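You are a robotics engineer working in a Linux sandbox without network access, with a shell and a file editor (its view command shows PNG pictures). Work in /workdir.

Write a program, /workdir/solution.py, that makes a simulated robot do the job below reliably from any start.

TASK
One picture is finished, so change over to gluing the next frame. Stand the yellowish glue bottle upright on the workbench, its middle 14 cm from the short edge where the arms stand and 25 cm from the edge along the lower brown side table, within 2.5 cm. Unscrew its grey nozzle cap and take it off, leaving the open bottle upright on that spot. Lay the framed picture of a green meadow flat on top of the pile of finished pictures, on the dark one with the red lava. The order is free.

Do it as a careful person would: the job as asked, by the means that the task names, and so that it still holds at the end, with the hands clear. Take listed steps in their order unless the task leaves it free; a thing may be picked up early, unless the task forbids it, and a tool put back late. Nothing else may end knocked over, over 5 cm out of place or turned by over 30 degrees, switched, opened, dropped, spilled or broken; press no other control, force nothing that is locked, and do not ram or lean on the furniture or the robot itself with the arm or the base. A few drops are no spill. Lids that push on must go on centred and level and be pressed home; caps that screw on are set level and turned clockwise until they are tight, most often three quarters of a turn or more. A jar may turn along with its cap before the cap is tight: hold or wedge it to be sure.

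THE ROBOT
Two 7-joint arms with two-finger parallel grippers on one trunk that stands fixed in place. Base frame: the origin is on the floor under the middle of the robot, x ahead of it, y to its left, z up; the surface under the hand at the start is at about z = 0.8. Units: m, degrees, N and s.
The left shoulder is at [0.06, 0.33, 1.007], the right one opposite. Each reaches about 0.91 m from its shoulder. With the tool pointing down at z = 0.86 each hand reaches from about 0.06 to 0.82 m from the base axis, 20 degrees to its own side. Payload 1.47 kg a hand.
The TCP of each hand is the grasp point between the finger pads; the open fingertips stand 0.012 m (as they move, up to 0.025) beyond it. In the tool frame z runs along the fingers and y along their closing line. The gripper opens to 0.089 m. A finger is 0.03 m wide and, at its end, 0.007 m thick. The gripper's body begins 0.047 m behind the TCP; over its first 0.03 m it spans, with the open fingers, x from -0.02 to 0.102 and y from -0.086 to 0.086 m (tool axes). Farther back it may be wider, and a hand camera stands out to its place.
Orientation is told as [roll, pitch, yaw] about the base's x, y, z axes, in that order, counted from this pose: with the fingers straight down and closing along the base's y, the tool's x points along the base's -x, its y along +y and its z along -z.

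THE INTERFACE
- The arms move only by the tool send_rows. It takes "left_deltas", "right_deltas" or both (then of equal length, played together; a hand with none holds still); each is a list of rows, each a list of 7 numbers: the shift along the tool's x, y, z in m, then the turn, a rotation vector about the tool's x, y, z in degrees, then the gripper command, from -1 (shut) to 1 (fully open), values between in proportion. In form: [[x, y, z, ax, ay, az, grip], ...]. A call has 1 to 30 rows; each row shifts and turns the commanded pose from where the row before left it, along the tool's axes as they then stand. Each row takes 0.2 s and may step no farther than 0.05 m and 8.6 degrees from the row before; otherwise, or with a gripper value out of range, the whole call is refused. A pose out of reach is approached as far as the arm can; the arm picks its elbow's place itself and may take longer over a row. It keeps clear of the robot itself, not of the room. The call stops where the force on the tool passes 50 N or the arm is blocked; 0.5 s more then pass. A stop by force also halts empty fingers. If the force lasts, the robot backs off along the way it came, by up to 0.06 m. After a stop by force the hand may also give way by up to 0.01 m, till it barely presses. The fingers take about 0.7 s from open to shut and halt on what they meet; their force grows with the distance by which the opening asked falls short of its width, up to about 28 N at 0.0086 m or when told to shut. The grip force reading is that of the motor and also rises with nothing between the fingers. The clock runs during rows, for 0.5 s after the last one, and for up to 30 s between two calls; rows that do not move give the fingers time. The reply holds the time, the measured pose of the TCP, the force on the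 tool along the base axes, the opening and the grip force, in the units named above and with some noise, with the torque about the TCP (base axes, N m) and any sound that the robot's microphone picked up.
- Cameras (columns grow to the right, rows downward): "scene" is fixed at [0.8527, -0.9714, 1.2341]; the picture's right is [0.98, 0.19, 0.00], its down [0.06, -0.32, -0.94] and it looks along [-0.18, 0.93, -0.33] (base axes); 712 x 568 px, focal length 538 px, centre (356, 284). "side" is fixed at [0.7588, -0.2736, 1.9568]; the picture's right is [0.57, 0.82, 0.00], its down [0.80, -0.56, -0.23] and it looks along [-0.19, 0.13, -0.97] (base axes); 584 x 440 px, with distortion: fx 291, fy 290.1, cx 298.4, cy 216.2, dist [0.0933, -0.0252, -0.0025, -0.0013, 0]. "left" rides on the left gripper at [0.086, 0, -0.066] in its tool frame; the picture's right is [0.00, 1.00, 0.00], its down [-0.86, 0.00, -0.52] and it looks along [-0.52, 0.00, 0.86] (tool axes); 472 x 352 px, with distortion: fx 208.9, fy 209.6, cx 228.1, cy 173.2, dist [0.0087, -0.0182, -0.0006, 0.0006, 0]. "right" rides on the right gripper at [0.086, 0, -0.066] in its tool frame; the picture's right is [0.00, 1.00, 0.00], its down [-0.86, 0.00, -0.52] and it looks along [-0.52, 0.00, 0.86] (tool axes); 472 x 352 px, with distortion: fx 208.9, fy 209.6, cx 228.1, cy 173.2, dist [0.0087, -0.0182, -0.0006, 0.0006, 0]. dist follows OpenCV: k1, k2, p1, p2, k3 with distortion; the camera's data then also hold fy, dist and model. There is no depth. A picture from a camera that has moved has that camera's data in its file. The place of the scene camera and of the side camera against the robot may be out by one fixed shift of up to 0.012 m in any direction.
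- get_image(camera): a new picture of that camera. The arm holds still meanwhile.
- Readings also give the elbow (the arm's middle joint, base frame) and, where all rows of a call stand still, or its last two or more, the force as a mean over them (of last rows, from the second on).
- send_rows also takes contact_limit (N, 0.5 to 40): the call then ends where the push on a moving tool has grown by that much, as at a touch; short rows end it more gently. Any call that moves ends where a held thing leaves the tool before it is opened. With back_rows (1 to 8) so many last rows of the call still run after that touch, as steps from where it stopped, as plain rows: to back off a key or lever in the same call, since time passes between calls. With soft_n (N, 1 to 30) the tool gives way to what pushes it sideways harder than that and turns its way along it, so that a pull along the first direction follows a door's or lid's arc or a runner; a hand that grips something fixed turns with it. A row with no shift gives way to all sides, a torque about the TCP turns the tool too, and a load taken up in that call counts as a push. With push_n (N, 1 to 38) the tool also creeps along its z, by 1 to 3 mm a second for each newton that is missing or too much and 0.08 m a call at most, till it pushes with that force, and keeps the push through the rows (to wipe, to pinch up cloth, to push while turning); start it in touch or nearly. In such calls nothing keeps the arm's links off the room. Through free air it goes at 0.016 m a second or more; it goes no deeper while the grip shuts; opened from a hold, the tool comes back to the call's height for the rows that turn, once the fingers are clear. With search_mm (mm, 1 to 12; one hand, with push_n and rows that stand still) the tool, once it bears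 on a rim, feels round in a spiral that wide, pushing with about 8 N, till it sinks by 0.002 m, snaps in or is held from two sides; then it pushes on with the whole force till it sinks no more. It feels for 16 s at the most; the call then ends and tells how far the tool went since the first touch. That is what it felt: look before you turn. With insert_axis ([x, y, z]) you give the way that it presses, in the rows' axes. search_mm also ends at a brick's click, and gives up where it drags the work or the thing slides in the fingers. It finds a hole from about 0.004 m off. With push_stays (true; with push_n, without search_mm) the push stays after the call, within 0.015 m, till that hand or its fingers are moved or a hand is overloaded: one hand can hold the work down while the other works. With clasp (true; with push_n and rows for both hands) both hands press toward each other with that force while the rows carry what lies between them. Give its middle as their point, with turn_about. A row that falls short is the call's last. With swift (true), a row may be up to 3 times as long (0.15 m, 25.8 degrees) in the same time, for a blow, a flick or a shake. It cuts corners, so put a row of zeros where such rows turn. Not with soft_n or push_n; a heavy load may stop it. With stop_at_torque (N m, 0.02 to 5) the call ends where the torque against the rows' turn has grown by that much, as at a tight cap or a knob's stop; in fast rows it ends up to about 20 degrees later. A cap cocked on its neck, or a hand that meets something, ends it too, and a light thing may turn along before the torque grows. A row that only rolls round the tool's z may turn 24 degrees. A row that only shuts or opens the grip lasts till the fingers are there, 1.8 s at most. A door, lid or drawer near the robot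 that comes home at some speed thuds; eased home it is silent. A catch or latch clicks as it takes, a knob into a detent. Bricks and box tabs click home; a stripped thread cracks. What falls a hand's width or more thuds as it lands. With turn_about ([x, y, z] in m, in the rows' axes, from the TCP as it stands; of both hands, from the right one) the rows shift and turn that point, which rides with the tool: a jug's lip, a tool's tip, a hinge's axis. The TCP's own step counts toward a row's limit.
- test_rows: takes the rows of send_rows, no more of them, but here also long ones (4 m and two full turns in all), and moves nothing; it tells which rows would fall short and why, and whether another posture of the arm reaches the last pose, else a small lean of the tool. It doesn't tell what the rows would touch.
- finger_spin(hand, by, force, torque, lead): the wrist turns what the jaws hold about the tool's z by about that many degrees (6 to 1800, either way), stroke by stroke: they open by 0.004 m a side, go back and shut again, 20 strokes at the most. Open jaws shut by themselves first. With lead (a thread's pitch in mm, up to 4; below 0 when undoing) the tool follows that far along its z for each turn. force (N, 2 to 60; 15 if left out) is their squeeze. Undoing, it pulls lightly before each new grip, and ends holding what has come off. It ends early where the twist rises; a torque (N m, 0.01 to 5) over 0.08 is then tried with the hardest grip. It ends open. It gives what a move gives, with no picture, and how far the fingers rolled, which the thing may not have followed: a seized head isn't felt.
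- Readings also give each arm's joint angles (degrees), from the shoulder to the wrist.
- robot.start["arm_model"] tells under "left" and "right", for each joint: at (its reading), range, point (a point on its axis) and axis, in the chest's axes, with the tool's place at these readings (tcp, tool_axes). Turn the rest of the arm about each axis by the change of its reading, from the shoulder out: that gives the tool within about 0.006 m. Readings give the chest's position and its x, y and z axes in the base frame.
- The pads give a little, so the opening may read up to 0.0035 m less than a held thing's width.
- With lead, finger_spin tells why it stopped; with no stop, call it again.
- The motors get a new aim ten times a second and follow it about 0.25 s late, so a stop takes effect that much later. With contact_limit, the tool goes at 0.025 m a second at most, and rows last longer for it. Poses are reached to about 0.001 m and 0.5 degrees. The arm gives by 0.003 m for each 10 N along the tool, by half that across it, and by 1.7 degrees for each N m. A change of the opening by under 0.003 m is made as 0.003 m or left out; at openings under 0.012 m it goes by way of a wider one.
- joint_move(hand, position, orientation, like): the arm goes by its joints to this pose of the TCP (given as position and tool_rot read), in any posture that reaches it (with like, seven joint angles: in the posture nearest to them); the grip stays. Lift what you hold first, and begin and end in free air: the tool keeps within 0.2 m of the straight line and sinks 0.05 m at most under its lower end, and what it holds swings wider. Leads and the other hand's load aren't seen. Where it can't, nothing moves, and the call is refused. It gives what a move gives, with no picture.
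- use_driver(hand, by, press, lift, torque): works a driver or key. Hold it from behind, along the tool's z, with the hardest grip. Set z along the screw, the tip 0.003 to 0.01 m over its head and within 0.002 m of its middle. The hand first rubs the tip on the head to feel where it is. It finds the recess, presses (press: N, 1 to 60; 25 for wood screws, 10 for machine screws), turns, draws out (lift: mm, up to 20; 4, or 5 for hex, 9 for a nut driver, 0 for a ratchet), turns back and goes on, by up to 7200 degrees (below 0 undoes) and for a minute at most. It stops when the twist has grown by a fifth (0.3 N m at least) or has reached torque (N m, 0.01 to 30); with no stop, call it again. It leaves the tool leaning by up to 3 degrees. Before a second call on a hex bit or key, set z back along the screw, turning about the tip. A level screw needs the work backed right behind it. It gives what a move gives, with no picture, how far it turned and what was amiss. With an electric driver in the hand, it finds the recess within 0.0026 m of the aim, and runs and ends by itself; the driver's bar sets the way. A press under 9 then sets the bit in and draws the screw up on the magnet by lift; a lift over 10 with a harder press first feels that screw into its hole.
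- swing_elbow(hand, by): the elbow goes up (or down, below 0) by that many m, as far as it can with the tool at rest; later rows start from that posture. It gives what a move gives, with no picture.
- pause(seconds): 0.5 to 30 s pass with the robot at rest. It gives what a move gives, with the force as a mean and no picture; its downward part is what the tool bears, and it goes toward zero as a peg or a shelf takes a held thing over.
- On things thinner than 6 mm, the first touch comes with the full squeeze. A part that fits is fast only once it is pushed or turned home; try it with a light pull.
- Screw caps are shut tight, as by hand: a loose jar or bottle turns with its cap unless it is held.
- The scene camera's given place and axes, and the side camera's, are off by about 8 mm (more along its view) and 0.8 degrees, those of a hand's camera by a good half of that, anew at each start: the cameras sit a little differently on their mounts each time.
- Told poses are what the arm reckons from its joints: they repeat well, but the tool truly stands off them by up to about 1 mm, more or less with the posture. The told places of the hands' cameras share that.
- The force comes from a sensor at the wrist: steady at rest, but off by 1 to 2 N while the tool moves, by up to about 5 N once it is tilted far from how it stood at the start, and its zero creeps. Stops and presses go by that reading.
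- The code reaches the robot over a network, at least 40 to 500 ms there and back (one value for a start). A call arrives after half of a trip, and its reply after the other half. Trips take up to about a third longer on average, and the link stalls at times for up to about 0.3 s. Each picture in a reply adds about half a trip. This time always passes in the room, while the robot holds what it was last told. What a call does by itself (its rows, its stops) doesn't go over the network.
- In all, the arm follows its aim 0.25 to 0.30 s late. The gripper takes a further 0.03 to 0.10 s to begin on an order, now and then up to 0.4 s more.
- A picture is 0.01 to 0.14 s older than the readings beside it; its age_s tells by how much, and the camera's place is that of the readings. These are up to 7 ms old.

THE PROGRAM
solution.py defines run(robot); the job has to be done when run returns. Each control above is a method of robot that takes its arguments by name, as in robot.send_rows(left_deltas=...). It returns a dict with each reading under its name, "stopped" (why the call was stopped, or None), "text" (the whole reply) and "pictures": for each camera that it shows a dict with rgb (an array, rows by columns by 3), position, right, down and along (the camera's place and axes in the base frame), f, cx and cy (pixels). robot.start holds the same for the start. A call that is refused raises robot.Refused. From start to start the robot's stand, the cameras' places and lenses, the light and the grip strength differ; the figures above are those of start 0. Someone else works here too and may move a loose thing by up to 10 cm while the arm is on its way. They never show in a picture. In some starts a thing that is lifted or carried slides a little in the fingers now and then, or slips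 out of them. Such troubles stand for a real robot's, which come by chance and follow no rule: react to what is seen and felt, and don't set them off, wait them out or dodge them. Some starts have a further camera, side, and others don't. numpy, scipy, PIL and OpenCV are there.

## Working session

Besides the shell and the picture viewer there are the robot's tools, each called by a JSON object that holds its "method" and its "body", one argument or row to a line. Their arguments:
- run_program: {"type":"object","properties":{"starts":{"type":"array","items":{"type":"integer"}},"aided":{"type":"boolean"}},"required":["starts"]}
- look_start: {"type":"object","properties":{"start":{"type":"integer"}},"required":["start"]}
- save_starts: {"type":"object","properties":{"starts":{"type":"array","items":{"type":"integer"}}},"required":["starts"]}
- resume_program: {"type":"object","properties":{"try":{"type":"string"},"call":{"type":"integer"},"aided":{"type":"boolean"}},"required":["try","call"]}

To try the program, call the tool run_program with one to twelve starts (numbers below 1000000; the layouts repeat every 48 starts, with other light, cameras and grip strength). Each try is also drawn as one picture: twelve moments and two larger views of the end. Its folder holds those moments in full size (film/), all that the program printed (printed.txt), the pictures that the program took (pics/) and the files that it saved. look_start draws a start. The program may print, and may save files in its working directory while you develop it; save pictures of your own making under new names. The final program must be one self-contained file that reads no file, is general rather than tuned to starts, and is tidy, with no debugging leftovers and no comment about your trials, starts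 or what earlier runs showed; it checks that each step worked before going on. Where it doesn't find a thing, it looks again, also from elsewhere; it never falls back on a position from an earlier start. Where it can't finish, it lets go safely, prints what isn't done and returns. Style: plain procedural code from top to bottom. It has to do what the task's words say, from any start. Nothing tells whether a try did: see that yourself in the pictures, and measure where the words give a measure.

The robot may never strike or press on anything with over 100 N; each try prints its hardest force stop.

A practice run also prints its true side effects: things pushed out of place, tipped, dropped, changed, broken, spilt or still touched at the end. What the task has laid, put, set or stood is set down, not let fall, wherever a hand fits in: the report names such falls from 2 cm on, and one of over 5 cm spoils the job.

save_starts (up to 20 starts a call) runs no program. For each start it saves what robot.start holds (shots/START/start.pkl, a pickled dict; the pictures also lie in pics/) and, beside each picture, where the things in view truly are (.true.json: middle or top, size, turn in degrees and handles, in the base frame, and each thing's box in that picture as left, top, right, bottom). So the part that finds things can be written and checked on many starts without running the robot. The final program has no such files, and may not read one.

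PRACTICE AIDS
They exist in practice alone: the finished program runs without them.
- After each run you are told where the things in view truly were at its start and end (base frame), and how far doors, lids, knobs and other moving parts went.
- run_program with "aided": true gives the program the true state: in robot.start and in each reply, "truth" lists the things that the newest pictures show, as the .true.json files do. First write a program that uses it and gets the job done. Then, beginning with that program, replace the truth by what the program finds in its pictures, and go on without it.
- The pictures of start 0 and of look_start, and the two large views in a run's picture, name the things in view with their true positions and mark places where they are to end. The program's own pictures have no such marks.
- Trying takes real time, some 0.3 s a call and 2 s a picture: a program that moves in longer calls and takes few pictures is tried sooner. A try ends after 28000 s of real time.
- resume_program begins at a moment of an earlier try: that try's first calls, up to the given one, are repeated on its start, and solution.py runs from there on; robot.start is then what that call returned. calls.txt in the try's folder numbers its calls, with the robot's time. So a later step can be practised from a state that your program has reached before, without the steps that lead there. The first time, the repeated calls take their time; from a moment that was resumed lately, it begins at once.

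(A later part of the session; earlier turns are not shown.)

```bash
cd /workdir && sed -n 360,612p solution.py
```

```text
def search(what, find, views, *rounds):
    """Find a thing in the views; failing that, look again from each round of stations."""
    found = find(views) if views else None
    for stations in rounds:
        if found is None:
            found = find(look_from(*stations))
    if found is None:
        raise RuntimeError(f"{what} can't be found")
    return found


def climb(score, steps):
    """The change, from no change on, that gives the highest score."""
    change = np.zeros(len(steps))
    for scale in (1, 0.4):
        simplex = change + np.vstack([0 * change, np.eye(len(steps)) * scale])
        change = minimize(lambda x: -score(x * steps), change, method="Nelder-Mead",
                          options=dict(initial_simplex=simplex, xatol=0.02, fatol=1e-4)).x
    return change * steps


def biggest_patch(mask):
    count, labels, stats, _ = cv2.connectedComponentsWithStats(mask.astype(np.uint8))
    if count < 2:
        return np.zeros(mask.shape, bool)
    return labels == 1 + np.argmax(stats[1:, cv2.CC_STAT_AREA])


# ------------------------------------------------------------------ finding the spot

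def straight_edge(run, offset):
    """Slope and intercept of the line that most outline points lie on, and their number."""
    best = (0.0, 0.0, 0)
    for slope in np.arange(-0.2, 0.2, 0.004):
        rest = offset - slope * run
        near = abs(rest[:, None] - rest[None, :]) < 0.003
        members = near[np.argmax(near.sum(1))]
        if members.sum() > max(best[2], 2):
            best = (*np.polyfit(run[members], offset[members], 1), members.sum())
    return best


def spot_in(view):
    """The bottle's spot, measured from the bench's near edge and its edge at the side table."""
    xs, ys = np.arange(0.05, 0.7, 0.002), np.arange(-0.8, 0.1, 0.002)
    points = grid(xs, ys, BENCH)
    light, top = sample(view, "light", points), sample(view, "bench", points) > 0.5
    if top.sum() < 5000:
        return None
    top &= light > 0.7 * np.percentile(light[top], 75)
    top = biggest_patch(cv2.morphologyEx(top.astype(np.uint8), cv2.MORPH_OPEN, np.ones((5, 5))))
    free = cv2.erode(sample(view, "free", points), np.ones((7, 7)), borderValue=0) > 0.5
    lines = []
    for mask, inside, run, offset in ((top, free, ys, xs), (top.T, free.T, xs, ys)):
        first = mask.argmax(0)
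        real = mask.any(0) & inside[first, np.arange(len(run))]
        if real.sum() < 60:
            return None
        lines.append(straight_edge(run[real], offset[first[real]] - 0.001))
    (near_slope, near_x, near_count), (side_slope, side_y, side_count) = lines
    if min(near_count, side_count) < 60 or abs(near_slope + side_slope) > 0.05:
        return None
    x, y = np.linalg.solve([[1, -near_slope], [-side_slope, 1]],
                           [near_x + EDGE_BAND + FROM_NEAR_EDGE * np.hypot(1, near_slope),
                            side_y + FROM_SIDE_EDGE * np.hypot(1, side_slope)])
    return np.array([x, y, BENCH])


def find_spot(views):
    spots = [spot for spot in map(spot_in, views) if spot is not None]
    return np.median(spots, 0) if spots else None


# ------------------------------------------------------------------ finding the pictures

def colour_middle(views, colour):
    """Roughly where the biggest patch of a colour lies on the bench."""
    points = grid(np.arange(0.2, 1.15, 0.005), np.arange(-0.5, 0.55, 0.005), BENCH + 0.08)
    shown = np.max([sample(view, colour, points) for view in views], 0) > 0.5
    patch = shown & biggest_patch(cv2.dilate(shown.astype(np.uint8), np.ones((3, 3))))
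    return points[patch].mean(0) if patch.sum() > 80 else None


def outline():
    """Points round a framed picture's top, in its own axes, and their outward normals."""
    points, normals = [], []
    for heading, out, wide in ((0, HALF_DEPTH, HALF_WIDTH), (90, HALF_WIDTH, HALF_DEPTH)):
        for normal in (along(heading), -along(heading)):
            steps = np.linspace(0.015 - wide, wide - 0.015, int(wide / 0.004))
            points.append(normal * out + np.outer(steps, np.cross(UP, normal)))
            normals.append(np.tile(normal, (len(steps), 1)))
    return np.vstack(points), np.vstack(normals)


def rail_contrast(views, top, axes):
    """How well the views show a dark rail, inside and outside, round a picture placed so."""
    points, normals = outline()
    points, normals = top + points @ axes.T, normals @ axes.T
    brighter = np.array([-normals, normals]) * 0.0025
    scores = []
    for view in views:
        facing = ((view["position"] - points) * normals).sum(1, keepdims=True) > 0
        edges = np.array([points - RAIL * normals, points - facing * THICK * axes[:, 2]])
        light, dark = sample(view, "light", np.array([edges + brighter, edges - brighter]))
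        scores.append(np.tanh((light - dark) / 70) * (light * dark > 0))
    return np.mean(scores)


def search_rail(views, planes, cell=0.003):
    """For each plane the place whose outline best follows the edges in the views; best first."""
    span = np.arange(-0.37, 0.37, cell)
    size = int(np.hypot(HALF_DEPTH, HALF_WIDTH) / cell) + 2
    points, normals = outline()
    stencils = {}
    for heading in range(-44, 45, 2):
        axes = turned(heading * UP)
        stencils[heading] = np.zeros((2 * size + 1, 2 * size + 1, 2), np.float32)
        for inset, sign in ((0, 1), (RAIL, -1)):
            i, j, _ = (np.round((points - inset * normals) @ axes.T / cell).astype(int) + size).T
            stencils[heading][i, j] += sign * (normals @ axes.T)[:, :2]
    found = []
    for middle, lean in planes:
        plane = middle + grid(span, span, 0.0) @ lean.T
        slopes = np.zeros((len(span), len(span), 2), np.float32)
        for view in views:
            free = cv2.erode(sample(view, "free", plane), np.ones((5, 5))) > 0.99
            slope = np.stack(np.gradient(sample(view, "light", plane)), -1) * free[..., None]
            slopes += slope / (np.linalg.norm(slope, axis=-1, keepdims=True) + 12)
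        best = (-np.inf,)
        for heading, stencil in stencils.items():
            _, score, _, (j, i) = cv2.minMaxLoc(cv2.matchTemplate(slopes, stencil, cv2.TM_CCORR))
            if score > best[0]:
                best = (score, plane[i + size, j + size].copy(), lean @ turned(heading * UP))
        found.append(best)
    return [place[1:] for place in sorted(found, key=lambda place: -place[0])]


def fit_rail(views, top, axes):
    """The place near this one where the views show the rail best."""
    change = climb(lambda c: rail_contrast(views, top + c[:3], turned(c[3:]) @ axes)
                   - 0.004 * np.hypot(c[3], c[4]), np.repeat([0.003, 1.0], 3))
    return top + change[:3], turned(change[3:]) @ axes


def find_picture(views, colour):
    """The middle of the top of the picture with that colour, and its axes.

    Their x runs along the picture's short side, away from the robot, and their z is its normal.
    The picture is first taken to lie level; where that doesn't fit well, to lean.
    """
    seed = colour_middle(views, colour)
    if seed is None:
        return None
    ring = seed + 0.2 * along(np.arange(0, 360, 10.0))
    views = sorted(views, key=lambda view: np.linalg.norm(view["position"] - seed)
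                   - 2 * sample(view, "free", ring).mean())[:3]
    heights = BENCH + np.arange(THICK, 0.13, THICK / 2)
    for leans, enough in (([0], 0.3), ([-20, -10, 0, 10, 20], 0.2)):
        guesses = search_rail(views, [(np.r_[seed[:2], z], turned([x, y, 0]))
                                      for z in heights for x in leans for y in leans])
        top, axes = max((fit_rail(views, *guess) for guess in guesses[:4]),
                        key=lambda fit: rail_contrast(views, *fit))
        if rail_contrast(views, top, axes) > enough:
            return top, axes if tilt_of(axes[:, 2]) > 2.5 else turned(heading_of(axes[:, 0]) * UP)
    return None


def locate_picture(colour, views=()):
    return search(f"the {colour} picture", lambda views: find_picture(views, colour), views,
                  (LEFT_ACROSS, RIGHT_ACROSS, RIGHT_FAR),
                  (LEFT_FAR, LEFT_NEAR, LEFT_REST, RIGHT_FAR))


def has_moved(view, picture, colour):
    """Whether the view clearly shows the picture somewhere else than where it was."""
    top, axes = picture
    seed = colour_middle([view], colour)
    if seed is None or tilt_of(axes[:, 2]) > 1:
        return False
    now, now_axes = search_rail([view], [(np.r_[seed[:2], top[2]], np.eye(3))])[0]
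    return (np.linalg.norm(now - top) > 0.01
            and rail_contrast([view], now, now_axes) > rail_contrast([view], top, axes) + 0.05)


# ------------------------------------------------------------------ finding the bottle

def bottle_match(views, middle, axis):
    """How well the views show the yellow glue and the purple nozzle of a bottle placed so."""
    middle, axis = middle[..., None, :], axis[..., None, :]
    body = middle + axis * np.linspace(-0.05, 0.025, 6)[:, None]
    nozzle = middle + axis * np.linspace(0.076, 0.112, 7)[:, None]
    ends = middle + axis * np.array([[0.06], [0.122]])
    glue = cap = 0
    for view in views:
        across = unit(np.cross(axis, middle - view["position"]))

        def flanks(layer, line, offset):
            return (sample(view, layer, line + across * offset)
                    + sample(view, layer, line - across * offset)).mean(-1) / 2

        glue += (flanks("yellow", body, 0.012) + flanks("yellow", body, 0.026)
                 + flanks("yellow", body, 0.030) - flanks("yellow", body, 0.034)
                 - 2 * flanks("yellow", body, 0.040)) / 3
        cap += (flanks("purple", nozzle, 0.0015) - flanks("purple", nozzle, 0.010)
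                - 0.2 * flanks("purple", ends, 0.0))
    return glue / len(views), cap / len(views)


def shows_bottle(view, middle, axis):
    return min(bottle_match([view], middle, axis)) > 0.3


def fit_bottle(views, middles, axes):
    """The capped bottle's middle and axis, refined from the best of the guesses, or None."""
    middles, axes = (array.reshape(-1, 3) for array in np.broadcast_arrays(middles, axes))
    if not len(middles):
        return None
    best = np.argmax(np.minimum(*bottle_match(views, middles, axes)))
    sideways = np.linalg.svd(axes[best][None])[2][1:]

    def placed(change):
        return middles[best] + change[:3], unit(axes[best] + change[3:] @ sideways)

    found = placed(climb(lambda c: sum(bottle_match(views, *placed(c))) - (c[2] / 0.05) ** 2,
                         np.repeat([0.004, 0.05], (3, 2))))
    return found if any(shows_bottle(view, *found) for view in views) else None


def find_bottle(views):
    """The middle and the axis of the capped bottle, which may lie or stand on the bench."""
    fits = []
    for z, axes in ((RADIUS, along(np.arange(0, 360, 5.0))), (HALF_HEIGHT + 0.088, UP[None])):
        plane = grid(np.arange(0.12, 0.95, 0.002), np.arange(-0.5, 0.55, 0.002), BENCH + z)
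        purple = np.max([sample(view, "purple", plane) for view in views], 0)
        thin = cv2.GaussianBlur(purple, (0, 0), 1.5) - cv2.GaussianBlur(purple, (0, 0), 5)
        nozzles = plane[(thin == maximum_filter(thin, 3)) & (thin > 0.1)]
        fits.append(fit_bottle(views, nozzles[:, None] - 0.088 * axes, axes))
    return max(filter(None, fits), key=lambda fit: sum(bottle_match(views, *fit)), default=None)


def sight_held_bottle():
    """Look down from three sides with the right hand on the bottle that the left one holds."""
    position, axes = pose("left")
    travel("right", np.r_[position[:2], BENCH + 0.31], tool(CAP_HEADING + 180, 90))
    views = [look("right")]
    for _ in range(2):
        roll("right", 90)
        views.append(look("right"))
    slides = np.arange(-0.03, 0.031, 0.005)
    middles = position + grid(slides, slides, 0.0)[..., [0, 2, 1]] @ axes.T
    leans = np.array([turned(angle * axes[:, 1]) @ UP for angle in range(-30, 31, 5)])
    return fit_bottle(views, middles[..., None, :], leans), views
```

{"method": "run_program", "body": {
  "starts": [600001,611114,622227,633340,644453,655566,666679,677792,688905,700018,711131,722244]
}}

```text
start 600001: the program ran to its end; ended at 267 s after 133 calls; force stops 0; side effects: none; picture: runs/045_start600001/film.png
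truly, at the start (base frame, m): glue bottle middle [0.375, 0.146, 0.834], turned -26.0 degrees; workbench front top [0.39, -0.03, 0.8], turned -90.0 degrees; framed meadow picture middle [0.68, 0.19, 0.877], turned -90.0 degrees; framed volcano picture middle [0.828, -0.201, 0.877], turned -86.0 degrees; nozzle cap middle [0.414, 0.229, 0.834], turned -26.0 degrees; empty picture frame middle [0.337, 0.144, 0.811], turned -92.0 degrees; staple gun middle [0.376, -0.366, 0.811], turned -73.0 degrees; staple gun lever middle [0.332, -0.368, 0.811], turned to -0.0 degrees (shut 0.0, open 26.0); staple magazine middle [0.412, -0.386, 0.811], slid to 0.0003 (shut 0.0, open 0.09)
truly, at the end (base frame, m): glue bottle middle [0.347, -0.17, 0.866], turned 168.0 degrees; workbench front top [0.39, -0.03, 0.8], turned -90.0 degrees; framed meadow picture middle [0.828, -0.203, 0.899], turned -86.0 degrees; framed volcano picture middle [0.828, -0.201, 0.877], turned -86.0 degrees; magazine catch middle [0.406, -0.429, 0.811], turned to -0.0 degrees (shut 0.0, open 28.0); packing tape roll middle [0.361, -0.538, 0.799], turned -90.0 degrees; staple magazine middle [0.412, -0.386, 0.811], slid to 0.0003 (shut 0.0, open 0.09); staple gun lever middle [0.332, -0.368, 0.811], turned to -0.0 degrees (shut 0.0, open 26.0); staple gun middle [0.376, -0.366, 0.811], turned -73.0 degrees; board offcut middle [0.369, -0.493, 0.776], turned -90.0 degrees; staple box middle [0.513, -0.518, 0.789], turned 179.0 degrees
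truly, parts that move: staple gun lever turns from 0 (shut) to 26 (open) degrees: -0 at the start, -0 to -0 on the way, -0 at the end; staple magazine slides from 0 (shut) to 90 (open) mm: 0.3 at the start, 0.3 to 0.3 on the way, 0.3 at the end; magazine catch turns from 0 (shut) to 28 (open) degrees: -0 at the start, -0 to -0 on the way, -0 at the end
Done: the meadow picture lies on the pile and the open bottle stands on its spot.

start 611114: the program ran to its end; ended at 244 s after 124 calls; force stops 0; side effects: none; picture: runs/045_start611114/film.png
truly, at the start (base frame, m): glue bottle middle [0.425, 0.146, 0.834], turned -26.0 degrees; workbench front top [0.44, -0.03, 0.8], turned -90.0 degrees; framed meadow picture middle [0.73, 0.19, 0.877], turned -90.0 degrees; framed volcano picture middle [0.878, -0.202, 0.877], turned -86.0 degrees; nozzle cap middle [0.465, 0.229, 0.834], turned -26.0 degrees; empty picture frame middle [0.388, 0.144, 0.811], turned -92.0 degrees; staple gun middle [0.426, -0.366, 0.811], turned -73.0 degrees; staple gun lever middle [0.382, -0.368, 0.811], turned to -0.0 degrees (shut 0.0, open 26.0); staple magazine middle [0.462, -0.386, 0.811], slid to 0.0003 (shut 0.0, open 0.09); board offcut middle [0.493, -0.383, 0.801], turned -90.0 degrees; magazine catch middle [0.456, -0.429, 0.811], turned to -0.0 degrees (shut 0.0, open 28.0); pine test block middle [0.73, 0.19, 0.817], turned -90.0 degrees
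truly, at the end (base frame, m): glue bottle middle [0.398, -0.168, 0.866], turned 168.0 degrees; workbench front top [0.44, -0.03, 0.8], turned -90.0 degrees; framed meadow picture middle [0.879, -0.201, 0.899], turned -86.0 degrees; framed volcano picture middle [0.879, -0.202, 0.877], turned -86.0 degrees; magazine catch middle [0.456, -0.429, 0.811], turned to -0.0 degrees (shut 0.0, open 28.0); packing tape roll middle [0.411, -0.538, 0.799], turned -90.0 degrees; staple gun lever middle [0.382, -0.368, 0.811], turned to -0.0 degrees (shut 0.0, open 26.0); staple magazine middle [0.462, -0.386, 0.811], slid to 0.0003 (shut 0.0, open 0.09); staple gun middle [0.426, -0.366, 0.811], turned -73.0 degrees; board offcut middle [0.419, -0.493, 0.776], turned -90.0 degrees
truly, parts that move: staple gun lever turns from 0 (shut) to 26 (open) degrees: -0 at the start, -0 to -0 on the way, -0 at the end; staple magazine slides from 0 (shut) to 90 (open) mm: 0.3 at the start, 0.3 to 0.3 on the way, 0.3 at the end; magazine catch turns from 0 (shut) to 28 (open) degrees: -0 at the start, -0 to -0 on the way, -0 at the end
Done: the meadow picture lies on the pile and the open bottle stands on its spot.

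start 622227: the program ran to its end; ended at 292 s after 128 calls; force stops 0; side effects: none; picture: runs/045_start622227/film.png
truly, at the start (base frame, m): glue bottle middle [0.475, 0.146, 0.834], turned -26.0 degrees; workbench front top [0.49, -0.03, 0.8], turned -90.0 degrees; framed meadow picture middle [0.78, 0.19, 0.877], turned -90.0 degrees; framed volcano picture middle [0.928, -0.202, 0.877], turned -86.0 degrees; staple gun middle [0.476, -0.366, 0.811], turned -73.0 degrees; empty picture frame middle [0.438, 0.144, 0.811], turned -92.0 degrees; nozzle cap middle [0.515, 0.229, 0.834], turned -26.0 degrees; staple gun lever middle [0.432, -0.368, 0.811], turned to -0.0 degrees (shut 0.0, open 26.0); staple magazine middle [0.512, -0.386, 0.811], slid to 0.0003 (shut 0.0, open 0.09); board offcut middle [0.543, -0.383, 0.801], turned -90.0 degrees; magazine catch middle [0.506, -0.429, 0.811], turned to -0.0 degrees (shut 0.0, open 28.0); board offcut middle [0.469, -0.493, 0.776], turned -90.0 degrees
truly, at the end (base frame, m): glue bottle middle [0.448, -0.167, 0.866], turned 168.0 degrees; workbench front top [0.49, -0.03, 0.8], turned -90.0 degrees; framed meadow picture middle [0.929, -0.199, 0.899], turned -87.0 degrees; framed volcano picture middle [0.928, -0.202, 0.877], turned -86.0 degrees; packing tape roll middle [0.461, -0.538, 0.799], turned -90.0 degrees; staple gun lever middle [0.432, -0.368, 0.811], turned to -0.0 degrees (shut 0.0, open 26.0); magazine catch middle [0.506, -0.429, 0.811], turned to -0.0 degrees (shut 0.0, open 28.0); staple magazine middle [0.512, -0.386, 0.811], slid to 0.0003 (shut 0.0, open 0.09); staple gun middle [0.476, -0.366, 0.811], turned -73.0 degrees; board offcut middle [0.469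, -0.493, 0.776], turned -90.0 degrees; moulding chip middle [0.508, -0.525, 0.777], turned -90.0 degrees; board offcut middle [0.543, -0.383, 0.801], turned -90.0 degrees
truly, parts that move: staple gun lever turns from 0 (shut) to 26 (open) degrees: -0 at the start, -0 to -0 on the way, -0 at the end; staple magazine slides from 0 (shut) to 90 (open) mm: 0.3 at the start, 0.3 to 0.3 on the way, 0.3 at the end; magazine catch turns from 0 (shut) to 28 (open) degrees: -0 at the start, -0 to -0 on the way, -0 at the end
The cap is off, but it slipped out of the fingers and lies where it fell.
Done: the meadow picture lies on the pile and the open bottle stands on its spot.

start 633340: the program ran to its end; ended at 270 s after 124 calls; force stops 0; side effects: none; picture: runs/045_start633340/film.png
truly, at the start (base frame, m): glue bottle middle [0.425, 0.146, 0.834], turned -26.0 degrees; workbench front top [0.44, -0.03, 0.8], turned -90.0 degrees; framed meadow picture middle [0.73, 0.19, 0.877], turned -90.0 degrees; framed volcano picture middle [0.878, -0.202, 0.877], turned -86.0 degrees; nozzle cap middle [0.465, 0.229, 0.834], turned -26.0 degrees; empty picture frame middle [0.388, 0.144, 0.811], turned -92.0 degrees; staple gun middle [0.426, -0.366, 0.811], turned -73.0 degrees; staple gun lever middle [0.382, -0.368, 0.811], turned to -0.0 degrees (shut 0.0, open 26.0); staple magazine middle [0.462, -0.386, 0.811], slid to 0.0003 (shut 0.0, open 0.09); board offcut middle [0.493, -0.383, 0.801], turned -90.0 degrees; magazine catch middle [0.456, -0.429, 0.811], turned to -0.0 degrees (shut 0.0, open 28.0); pine test block middle [0.73, 0.19, 0.817], turned -90.0 degrees; framed night sky picture middle [0.827, -0.194, 0.855],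 turned -90.0 degrees; board offcut middle [0.419, -0.493, 0.776], turned -90.0 degrees; framed lagoon picture middle [0.818, -0.198, 0.833], turned -1.0 degrees
truly, at the end (base frame, m): glue bottle middle [0.398, -0.169, 0.866], turned 167.0 degrees; workbench front top [0.44, -0.03, 0.8], turned -90.0 degrees; framed meadow picture middle [0.879, -0.2, 0.899], turned -86.0 degrees; framed volcano picture middle [0.879, -0.203, 0.877], turned -86.0 degrees; magazine catch middle [0.456, -0.429, 0.811], turned to -0.0 degrees (shut 0.0, open 28.0); packing tape roll middle [0.411, -0.538, 0.799], turned -90.0 degrees; staple gun lever middle [0.382, -0.368, 0.811], turned to -0.0 degrees (shut 0.0, open 26.0); staple magazine middle [0.462, -0.386, 0.811], slid to 0.0003 (shut 0.0, open 0.09); staple gun middle [0.426, -0.366, 0.811], turned -73.0 degrees; board offcut middle [0.419, -0.493, 0.776], turned -90.0 degrees
truly, parts that move: staple gun lever turns from 0 (shut) to 26 (open) degrees: -0 at the start, -0 to -0 on the way, -0 at the end; staple magazine slides from 0 (shut) to 90 (open) mm: 0.3 at the start, 0.3 to 0.3 on the way, 0.3 at the end; magazine catch turns from 0 (shut) to 28 (open) degrees: -0 at the start, -0 to -0 on the way, -0 at the end
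Done: the meadow picture lies on the pile and the open bottle stands on its spot.

start 644453: the program ran to its end; ended at 302 s after 154 calls; force stops 0; side effects: none; picture: runs/045_start644453/film.png
truly, at the start (base frame, m): glue bottle middle [0.425, 0.146, 0.834], turned -26.0 degrees; workbench front top [0.44, -0.03, 0.8], turned -90.0 degrees; framed meadow picture middle [0.73, 0.19, 0.877], turned -90.0 degrees; framed volcano picture middle [0.878, -0.202, 0.877], turned -86.0 degrees; nozzle cap middle [0.465, 0.229, 0.834], turned -26.0 degrees; empty picture frame middle [0.388, 0.144, 0.811], turned -92.0 degrees; staple gun middle [0.426, -0.366, 0.811], turned -73.0 degrees; staple gun lever middle [0.382, -0.368, 0.811], turned to -0.0 degrees (shut 0.0, open 26.0); pine test block middle [0.73, 0.19, 0.817], turned -90.0 degrees; staple magazine middle [0.462, -0.386, 0.811], slid to 0.0003 (shut 0.0, open 0.09)
truly, at the end (base frame, m): glue bottle middle [0.395, -0.166, 0.866], turned 168.0 degrees; workbench front top [0.44, -0.03, 0.8], turned -90.0 degrees; framed meadow picture middle [0.878, -0.198, 0.899], turned -87.0 degrees; framed volcano picture middle [0.878, -0.202, 0.877], turned -86.0 degrees; magazine catch middle [0.456, -0.429, 0.811], turned to -0.0 degrees (shut 0.0, open 28.0); packing tape roll middle [0.411, -0.538, 0.799], turned -90.0 degrees; staple gun lever middle [0.382, -0.368, 0.811], turned to -0.0 degrees (shut 0.0, open 26.0); staple magazine middle [0.462, -0.386, 0.811], slid to 0.0003 (shut 0.0, open 0.09); staple gun middle [0.426, -0.366, 0.811], turned -73.0 degrees; board offcut middle [0.419, -0.493, 0.776], turned -90.0 degrees; board offcut middle [0.493, -0.383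, 0.801], turned -90.0 degrees; moulding chip middle [0.458, -0.525, 0.777], turned -90.0 degrees
truly, parts that move: staple gun lever turns from 0 (shut) to 26 (open) degrees: -0 at the start, -0 to -0 on the way, -0 at the end; staple magazine slides from 0 (shut) to 90 (open) mm: 0.3 at the start, 0.3 to 0.3 on the way, 0.3 at the end; magazine catch turns from 0 (shut) to 28 (open) degrees: -0 at the start, -0 to -0 on the way, -0 at the end
Done: the meadow picture lies on the pile and the open bottle stands on its spot.

start 655566: the program ran to its end; ended at 267 s after 137 calls; force stops 0; side effects: none; picture: runs/045_start655566/film.png
truly, at the start (base frame, m): glue bottle middle [0.425, 0.146, 0.834], turned -26.0 degrees; workbench front top [0.44, -0.03, 0.8], turned -90.0 degrees; framed meadow picture middle [0.73, 0.19, 0.877], turned -90.0 degrees; framed volcano picture middle [0.878, -0.201, 0.877], turned -86.0 degrees; nozzle cap middle [0.464, 0.229, 0.834], turned -26.0 degrees; staple gun middle [0.426, -0.366, 0.811], turned -73.0 degrees; empty picture frame middle [0.387, 0.144, 0.811], turned -92.0 degrees; staple gun lever middle [0.382, -0.368, 0.811], turned to -0.0 degrees (shut 0.0, open 26.0); staple magazine middle [0.462, -0.386, 0.811], slid to 0.0003 (shut 0.0, open 0.09); board offcut middle [0.493, -0.383, 0.801], turned -90.0 degrees; magazine catch middle [0.456, -0.429, 0.811], turned to -0.0 degrees (shut 0.0, open 28.0); framed night sky picture middle [0.827, -0.194, 0.855], turned -90.0 degrees; framed lagoon picture middle [0.818, -0.198, 0.833], turned -1.0 degrees
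truly, at the end (base frame, m): glue bottle middle [0.399, -0.168, 0.866], turned 167.0 degrees; workbench front top [0.44, -0.03, 0.8], turned -90.0 degrees; framed meadow picture middle [0.879, -0.204, 0.899], turned -86.0 degrees; framed volcano picture middle [0.878, -0.201, 0.877], turned -86.0 degrees; magazine catch middle [0.456, -0.429, 0.811], turned to -0.0 degrees (shut 0.0, open 28.0); packing tape roll middle [0.411, -0.538, 0.799], turned -90.0 degrees; staple gun lever middle [0.382, -0.368, 0.811], turned to -0.0 degrees (shut 0.0, open 26.0); staple magazine middle [0.462, -0.386, 0.811], slid to 0.0003 (shut 0.0, open 0.09); staple gun middle [0.426, -0.366, 0.811], turned -73.0 degrees; board offcut middle [0.419, -0.493, 0.776], turned -90.0 degrees
truly, parts that move: staple gun lever turns from 0 (shut) to 26 (open) degrees: -0 at the start, -0 to -0 on the way, -0 at the end; staple magazine slides from 0 (shut) to 90 (open) mm: 0.3 at the start, 0.3 to 0.3 on the way, 0.3 at the end; magazine catch turns from 0 (shut) to 28 (open) degrees: -0 at the start, -0 to -0 on the way, -0 at the end
The cap is off, but it slipped out of the fingers and lies where it fell.
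Done: the meadow picture lies on the pile and the open bottle stands on its spot.

start 666679: the program ran to its end; ended at 244 s after 124 calls; force stops 0; side effects: none; picture: runs/045_start666679/film.png
truly, at the start (base frame, m): glue bottle middle [0.375, 0.146, 0.834], turned -26.0 degrees; workbench front top [0.39, -0.03, 0.8], turned -90.0 degrees; framed meadow picture middle [0.68, 0.19, 0.877], turned -90.0 degrees; framed volcano picture middle [0.828, -0.202, 0.877], turned -86.0 degrees; nozzle cap middle [0.415, 0.229, 0.834], turned -26.0 degrees; empty picture frame middle [0.338, 0.144, 0.811], turned -92.0 degrees; staple gun middle [0.376, -0.366, 0.811], turned -73.0 degrees; staple magazine middle [0.412, -0.386, 0.811], slid to 0.0003 (shut 0.0, open 0.09); board offcut middle [0.443, -0.383, 0.801], turned -90.0 degrees; staple gun lever middle [0.332, -0.368, 0.811], turned to -0.0 degrees (shut 0.0, open 26.0); magazine catch middle [0.406, -0.429, 0.811], turned to -0.0 degrees (shut 0.0, open 28.0); pine test block middle [0.68, 0.19, 0.817], turned -90.0 degrees; framed night sky picture middle [0.777, -0.194, 0.855], turned -90.0 degrees; framed lagoon picture middle [0.768, -0.198, 0.833], turned -1.0 degrees; framed sunset picture middle [0.78, -0.2, 0.811], turned 0.0 degrees; moulding length middle [0.615, -0.449, 0.782], turned -1.0 degrees
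truly, at the end (base frame, m): glue bottle middle [0.348, -0.168, 0.866], turned 169.0 degrees; workbench front top [0.39, -0.03, 0.8], turned -90.0 degrees; framed meadow picture middle [0.827, -0.199, 0.899], turned -87.0 degrees; framed volcano picture middle [0.828, -0.202, 0.877], turned -86.0 degrees; magazine catch middle [0.406, -0.429, 0.811], turned to -0.0 degrees (shut 0.0, open 28.0); packing tape roll middle [0.361, -0.538, 0.799], turned -90.0 degrees; staple magazine middle [0.412, -0.386, 0.811], slid to 0.0003 (shut 0.0, open 0.09); staple gun lever middle [0.332, -0.368, 0.811], turned to -0.0 degrees (shut 0.0, open 26.0); staple gun middle [0.376, -0.366, 0.811], turned -73.0 degrees; board offcut middle [0.443, -0.383, 0.801], turned -90.0 degrees; board offcut middle [0.369, -0.493, 0.776], turned -90.0 degrees; staple box middle [0.513, -0.518, 0.789], turned 179.0 degrees
truly, parts that move: staple magazine slides from 0 (shut) to 90 (open) mm: 0.3 at the start, 0.3 to 0.3 on the way, 0.3 at the end; staple gun lever turns from 0 (shut) to 26 (open) degrees: -0 at the start, -0 to -0 on the way, -0 at the end; magazine catch turns from 0 (shut) to 28 (open) degrees: -0 at the start, -0 to -0 on the way, -0 at the end
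Done: the meadow picture lies on the pile and the open bottle stands on its spot.

start 677792: the program ran to its end; ended at 278 s after 137 calls; force stops 0; side effects: none; picture: runs/045_start677792/film.png
truly, at the start (base frame, m): glue bottle middle [0.425, 0.146, 0.834], turned -26.0 degrees; workbench front top [0.44, -0.03, 0.8], turned -90.0 degrees; framed meadow picture middle [0.73, 0.19, 0.877], turned -90.0 degrees; framed volcano picture middle [0.878, -0.201, 0.877], turned -86.0 degrees; nozzle cap middle [0.464, 0.229, 0.834], turned -26.0 degrees; empty picture frame middle [0.387, 0.144, 0.811], turned -92.0 degrees; staple gun middle [0.426, -0.366, 0.811], turned -73.0 degrees; staple gun lever middle [0.382, -0.368, 0.811], turned to -0.0 degrees (shut 0.0, open 26.0); staple magazine middle [0.462, -0.386, 0.811], slid to 0.0003 (shut 0.0, open 0.09); board offcut middle [0.493, -0.383, 0.801], turned -90.0 degrees
truly, at the end (base frame, m): glue bottle middle [0.399, -0.167, 0.866], turned 168.0 degrees; workbench front top [0.44, -0.03, 0.8], turned -90.0 degrees; framed meadow picture middle [0.879, -0.2, 0.899], turned -86.0 degrees; framed volcano picture middle [0.879, -0.202, 0.877], turned -86.0 degrees; magazine catch middle [0.456, -0.429, 0.811], turned to -0.0 degrees (shut 0.0, open 28.0); packing tape roll middle [0.411, -0.538, 0.799], turned -90.0 degrees; staple gun lever middle [0.382, -0.368, 0.811], turned to -0.0 degrees (shut 0.0, open 26.0); staple magazine middle [0.462, -0.386, 0.811], slid to 0.0003 (shut 0.0, open 0.09); staple gun middle [0.426, -0.366, 0.811], turned -73.0 degrees; board offcut middle [0.419, -0.493, 0.776], turned -90.0 degrees; board offcut middle [0.493, -0.383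, 0.801], turned -90.0 degrees; moulding chip middle [0.458, -0.525, 0.777], turned -90.0 degrees
truly, parts that move: staple gun lever turns from 0 (shut) to 26 (open) degrees: -0 at the start, -0 to -0 on the way, -0 at the end; staple magazine slides from 0 (shut) to 90 (open) mm: 0.3 at the start, 0.3 to 0.3 on the way, 0.3 at the end; magazine catch turns from 0 (shut) to 28 (open) degrees: -0 at the start, -0 to -0 on the way, -0 at the end
The cap is off, but it slipped out of the fingers and lies where it fell.
Done: the meadow picture lies on the pile and the open bottle stands on its spot.

start 688905: the program ran to its end; ended at 296 s after 133 calls; force stops 0; side effects: none; picture: runs/045_start688905/film.png
truly, at the start (base frame, m): glue bottle middle [0.475, 0.146, 0.834], turned -26.0 degrees; workbench front top [0.49, -0.03, 0.8], turned -90.0 degrees; framed meadow picture middle [0.78, 0.19, 0.877], turned -90.0 degrees; framed volcano picture middle [0.928, -0.202, 0.877], turned -86.0 degrees; empty picture frame middle [0.438, 0.144, 0.811], turned -92.0 degrees; nozzle cap middle [0.515, 0.229, 0.834], turned -26.0 degrees; staple gun middle [0.476, -0.366, 0.811], turned -73.0 degrees; staple gun lever middle [0.432, -0.368, 0.811], turned to -0.0 degrees (shut 0.0, open 26.0); staple magazine middle [0.512, -0.386, 0.811], slid to 0.0003 (shut 0.0, open 0.09)
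truly, at the end (base frame, m): glue bottle middle [0.447, -0.168, 0.866], turned 168.0 degrees; workbench front top [0.49, -0.03, 0.8], turned -90.0 degrees; framed meadow picture middle [0.922, -0.2, 0.899], turned -87.0 degrees; framed volcano picture middle [0.928, -0.202, 0.877], turned -86.0 degrees; packing tape roll middle [0.461, -0.538, 0.799], turned -90.0 degrees; staple gun lever middle [0.432, -0.368, 0.811], turned to -0.0 degrees (shut 0.0, open 26.0); magazine catch middle [0.506, -0.429, 0.811], turned to -0.0 degrees (shut 0.0, open 28.0); staple magazine middle [0.512, -0.386, 0.811], slid to 0.0003 (shut 0.0, open 0.09); staple gun middle [0.476, -0.366, 0.811], turned -73.0 degrees; board offcut middle [0.469, -0.493, 0.776], turned -90.0 degrees
truly, parts that move: staple gun lever turns from 0 (shut) to 26 (open) degrees: -0 at the start, -0 to -0 on the way, -0 at the end; staple magazine slides from 0 (shut) to 90 (open) mm: 0.3 at the start, 0.3 to 0.3 on the way, 0.3 at the end; magazine catch turns from 0 (shut) to 28 (open) degrees: -0 at the start, -0 to -0 on the way, -0 at the end
Done: the meadow picture lies on the pile and the open bottle stands on its spot.

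start 700018: the program ran to its end; ended at 258 s after 124 calls; force stops 0; side effects: none; picture: runs/045_start700018/film.png
truly, at the start (base frame, m): glue bottle middle [0.425, 0.146, 0.834], turned -26.0 degrees; workbench front top [0.44, -0.03, 0.8], turned -90.0 degrees; framed meadow picture middle [0.73, 0.19, 0.877], turned -90.0 degrees; framed volcano picture middle [0.878, -0.202, 0.877], turned -86.0 degrees; nozzle cap middle [0.465, 0.229, 0.834], turned -26.0 degrees; empty picture frame middle [0.388, 0.144, 0.811], turned -92.0 degrees; staple gun middle [0.426, -0.366, 0.811], turned -73.0 degrees; staple gun lever middle [0.382, -0.368, 0.811], turned to -0.0 degrees (shut 0.0, open 26.0); staple magazine middle [0.462, -0.386, 0.811], slid to 0.0003 (shut 0.0, open 0.09); board offcut middle [0.493, -0.383, 0.801], turned -90.0 degrees; magazine catch middle [0.456, -0.429, 0.811], turned to -0.0 degrees (shut 0.0, open 28.0)
truly, at the end (base frame, m): glue bottle middle [0.397, -0.169, 0.866], turned 167.0 degrees; workbench front top [0.44, -0.03, 0.8], turned -90.0 degrees; framed meadow picture middle [0.879, -0.199, 0.899], turned -87.0 degrees; framed volcano picture middle [0.879, -0.202, 0.877], turned -86.0 degrees; magazine catch middle [0.456, -0.429, 0.811], turned to -0.0 degrees (shut 0.0, open 28.0); packing tape roll middle [0.411, -0.538, 0.799], turned -90.0 degrees; staple gun lever middle [0.382, -0.368, 0.811], turned to -0.0 degrees (shut 0.0, open 26.0); staple magazine middle [0.462, -0.386, 0.811], slid to 0.0003 (shut 0.0, open 0.09); staple gun middle [0.426, -0.366, 0.811], turned -73.0 degrees; board offcut middle [0.419, -0.493, 0.776], turned -90.0 degrees
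truly, parts that move: staple gun lever turns from 0 (shut) to 26 (open) degrees: -0 at the start, -0 to -0 on the way, -0 at the end; staple magazine slides from 0 (shut) to 90 (open) mm: 0.3 at the start, 0.3 to 0.3 on the way, 0.3 at the end; magazine catch turns from 0 (shut) to 28 (open) degrees: -0 at the start, -0 to -0 on the way, -0 at the end
Done: the meadow picture lies on the pile and the open bottle stands on its spot.

start 711131: the program ran to its end; ended at 306 s after 145 calls; force stops 0; side effects: none; picture: runs/045_start711131/film.png
truly, at the start (base frame, m): glue bottle middle [0.425, 0.146, 0.834], turned -26.0 degrees; workbench front top [0.44, -0.03, 0.8], turned -90.0 degrees; framed meadow picture middle [0.73, 0.19, 0.877], turned -90.0 degrees; framed volcano picture middle [0.878, -0.202, 0.877], turned -86.0 degrees; nozzle cap middle [0.465, 0.229, 0.834], turned -26.0 degrees; empty picture frame middle [0.388, 0.144, 0.811], turned -92.0 degrees; staple gun middle [0.426, -0.366, 0.811], turned -73.0 degrees; pine test block middle [0.73, 0.19, 0.817], turned -90.0 degrees; staple gun lever middle [0.382, -0.368, 0.811], turned to -0.0 degrees (shut 0.0, open 26.0); staple magazine middle [0.462, -0.386, 0.811], slid to 0.0003 (shut 0.0, open 0.09); board offcut middle [0.493, -0.383, 0.801], turned -90.0 degrees; magazine catch middle [0.456, -0.429, 0.811], turned to -0.0 degrees (shut 0.0, open 28.0)
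truly, at the end (base frame, m): glue bottle middle [0.397, -0.169, 0.866], turned -178.0 degrees; workbench front top [0.44, -0.03, 0.8], turned -90.0 degrees; framed meadow picture middle [0.878, -0.199, 0.899], turned -87.0 degrees; framed volcano picture middle [0.878, -0.202, 0.877], turned -86.0 degrees; magazine catch middle [0.456, -0.429, 0.811], turned to -0.0 degrees (shut 0.0, open 28.0); packing tape roll middle [0.411, -0.538, 0.799], turned -90.0 degrees; staple gun lever middle [0.382, -0.368, 0.811], turned to -0.0 degrees (shut 0.0, open 26.0); staple magazine middle [0.462, -0.386, 0.811], slid to 0.0003 (shut 0.0, open 0.09); staple gun middle [0.426, -0.366, 0.811], turned -73.0 degrees; board offcut middle [0.419, -0.493, 0.776], turned -90.0 degrees; board offcut middle [0.493, -0.383, 0.801], turned -90.0 degrees
truly, parts that move: staple gun lever turns from 0 (shut) to 26 (open) degrees: -0 at the start, -0 to -0 on the way, -0 at the end; staple magazine slides from 0 (shut) to 90 (open) mm: 0.3 at the start, 0.3 to 0.3 on the way, 0.3 at the end; magazine catch turns from 0 (shut) to 28 (open) degrees: -0 at the start, -0 to -0 on the way, -0 at the end
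The cap is off, but it slipped out of the fingers and lies where it fell.
Done: the meadow picture lies on the pile and the open bottle stands on its spot.

start 722244: the program ran to its end; ended at 311 s after 133 calls; force stops 0; side effects: none; picture: runs/045_start722244/film.png
truly, at the start (base frame, m): glue bottle middle [0.425, 0.146, 0.834], turned -26.0 degrees; workbench front top [0.44, -0.03, 0.8], turned -90.0 degrees; framed meadow picture middle [0.73, 0.19, 0.877], turned -90.0 degrees; framed volcano picture middle [0.878, -0.201, 0.877], turned -86.0 degrees; nozzle cap middle [0.464, 0.229, 0.834], turned -26.0 degrees; empty picture frame middle [0.387, 0.144, 0.811], turned -92.0 degrees; staple gun middle [0.426, -0.366, 0.811], turned -73.0 degrees; staple gun lever middle [0.382, -0.368, 0.811], turned to -0.0 degrees (shut 0.0, open 26.0); staple magazine middle [0.462, -0.386, 0.811], slid to 0.0003 (shut 0.0, open 0.09); board offcut middle [0.493, -0.383, 0.801], turned -90.0 degrees; magazine catch middle [0.456, -0.429, 0.811], turned to -0.0 degrees (shut 0.0, open 28.0); framed night sky picture middle [0.827, -0.194, 0.855], turned -90.0 degrees; framed lagoon picture middle [0.818, -0.198, 0.833], turned -1.0 degrees
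truly, at the end (base frame, m): glue bottle middle [0.398, -0.17, 0.866], turned 168.0 degrees; workbench front top [0.44, -0.03, 0.8], turned -90.0 degrees; framed meadow picture middle [0.877, -0.202, 0.899], turned -86.0 degrees; framed volcano picture middle [0.878, -0.201, 0.877], turned -86.0 degrees; magazine catch middle [0.456, -0.429, 0.811], turned to -0.0 degrees (shut 0.0, open 28.0); packing tape roll middle [0.411, -0.538, 0.799], turned -90.0 degrees; staple gun lever middle [0.382, -0.368, 0.811], turned to -0.0 degrees (shut 0.0, open 26.0); staple magazine middle [0.462, -0.386, 0.811], slid to 0.0003 (shut 0.0, open 0.09); staple gun middle [0.426, -0.366, 0.811], turned -73.0 degrees; board offcut middle [0.419, -0.493, 0.776], turned -90.0 degrees
truly, parts that move: staple gun lever turns from 0 (shut) to 26 (open) degrees: -0 at the start, -0 to -0 on the way, -0 at the end; staple magazine slides from 0 (shut) to 90 (open) mm: 0.3 at the start, 0.3 to 0.3 on the way, 0.3 at the end; magazine catch turns from 0 (shut) to 28 (open) degrees: -0 at the start, -0 to -0 on the way, -0 at the end
Done: the meadow picture lies on the pile and the open bottle stands on its spot.
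```

```bash
cd /workdir && cat dev/ends.py && python3 dev/ends.py 045 && for s in 622227 655566 677792 711131; do echo == $s; tail -n 26 runs/045_start$s/calls.txt | cut -c1-220; done
```

```text
import sys,glob,cv2,numpy as np
ims=[]
for d in sorted(glob.glob(f"runs/{sys.argv[1]}_start*"), key=lambda d:int(d.split('start')[1])):
    f=sorted(glob.glob(d+"/pics/*_right.png"))[-1]
    im=cv2.imread(f)[0:200,40:300]
    im=cv2.resize(im,None,fx=1.5,fy=1.5,interpolation=cv2.INTER_CUBIC)
    cv2.putText(im,d.split('start')[1],(5,290),0,0.8,(0,0,255),2)
    ims.append(im)
while len(ims)%4: ims.append(0*ims[0])
cv2.imwrite("dev/ends.png",np.vstack([np.hstack(ims[i:i+4]) for i in range(0,len(ims),4)]))
== 622227
103 222.1 s send_rows
104 246.1 s finger_spin
105 247.2 s send_rows
106 249.6 s send_rows
107 251.6 s send_rows
108 254.2 s send_rows
109 255.7 s send_rows
110 257.6 s send_rows
111 258.8 s send_rows
112 261.1 s joint_move
113 261.5 s get_image
114 263.4 s send_rows
115 263.8 s get_image
116 265.8 s send_rows
117 266.2 s get_image
118 268.2 s send_rows
119 273.1 s joint_move
120 274.9 s send_rows
121 276.0 s send_rows
122 277.9 s send_rows
123 280.3 s send_rows
124 285.7 s joint_move
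125 288.3 s joint_move
126 288.7 s get_image
127 291.5 s joint_move
128 291.9 s get_image
== 655566
112 204.9 s send_rows
113 229.1 s finger_spin
114 230.0 s send_rows
115 232.1 s send_rows
116 233.7 s send_rows
117 235.6 s send_rows
118 236.9 s send_rows
119 238.5 s send_rows
120 239.4 s send_rows
121 240.8 s joint_move
122 240.9 s get_image
123 242.4 s send_rows
124 242.5 s get_image
125 244.0 s send_rows
126 244.1 s get_image
127 246.1 s send_rows
128 250.7 s joint_move
129 252.1 s send_rows
130 253.0 s send_rows
131 254.6 s send_rows
132 256.7 s send_rows
133 261.8 s joint_move
134 264.1 s joint_move
135 264.2 s get_image
136 266.6 s joint_move
137 266.7 s get_image
== 677792
112 213.9 s send_rows
113 238.1 s finger_spin
114 239.0 s send_rows
115 241.2 s send_rows
116 243.1 s send_rows
117 244.7 s send_rows
118 245.8 s send_rows
119 247.6 s send_rows
120 248.5 s send_rows
121 250.2 s joint_move
122 250.4 s get_image
123 252.1 s send_rows
124 252.3 s get_image
125 253.9 s send_rows
126 254.1 s get_image
127 256.0 s send_rows
128 260.7 s joint_move
129 262.0 s send_rows
130 263.0 s send_rows
131 264.7 s send_rows
132 266.9 s send_rows
133 272.2 s joint_move
134 274.7 s joint_move
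135 274.9 s get_image
136 277.4 s joint_move
137 277.6 s get_image
== 711131
120 240.2 s send_rows
121 264.3 s finger_spin
122 265.4 s send_rows
123 267.6 s send_rows
124 269.4 s send_rows
125 270.9 s send_rows
126 272.1 s send_rows
127 273.9 s send_rows
128 274.9 s send_rows
129 276.8 s joint_move
130 277.0 s get_image
131 278.9 s send_rows
132 279.1 s get_image
133 280.9 s send_rows
134 281.1 s get_image
135 283.3 s send_rows
136 288.0 s joint_move
137 289.7 s send_rows
138 290.7 s send_rows
139 292.5 s send_rows
140 294.6 s send_rows
141 299.9 s joint_move
142 302.5 s joint_move
143 302.8 s get_image
144 305.5 s joint_move
145 305.8 s get_image
```

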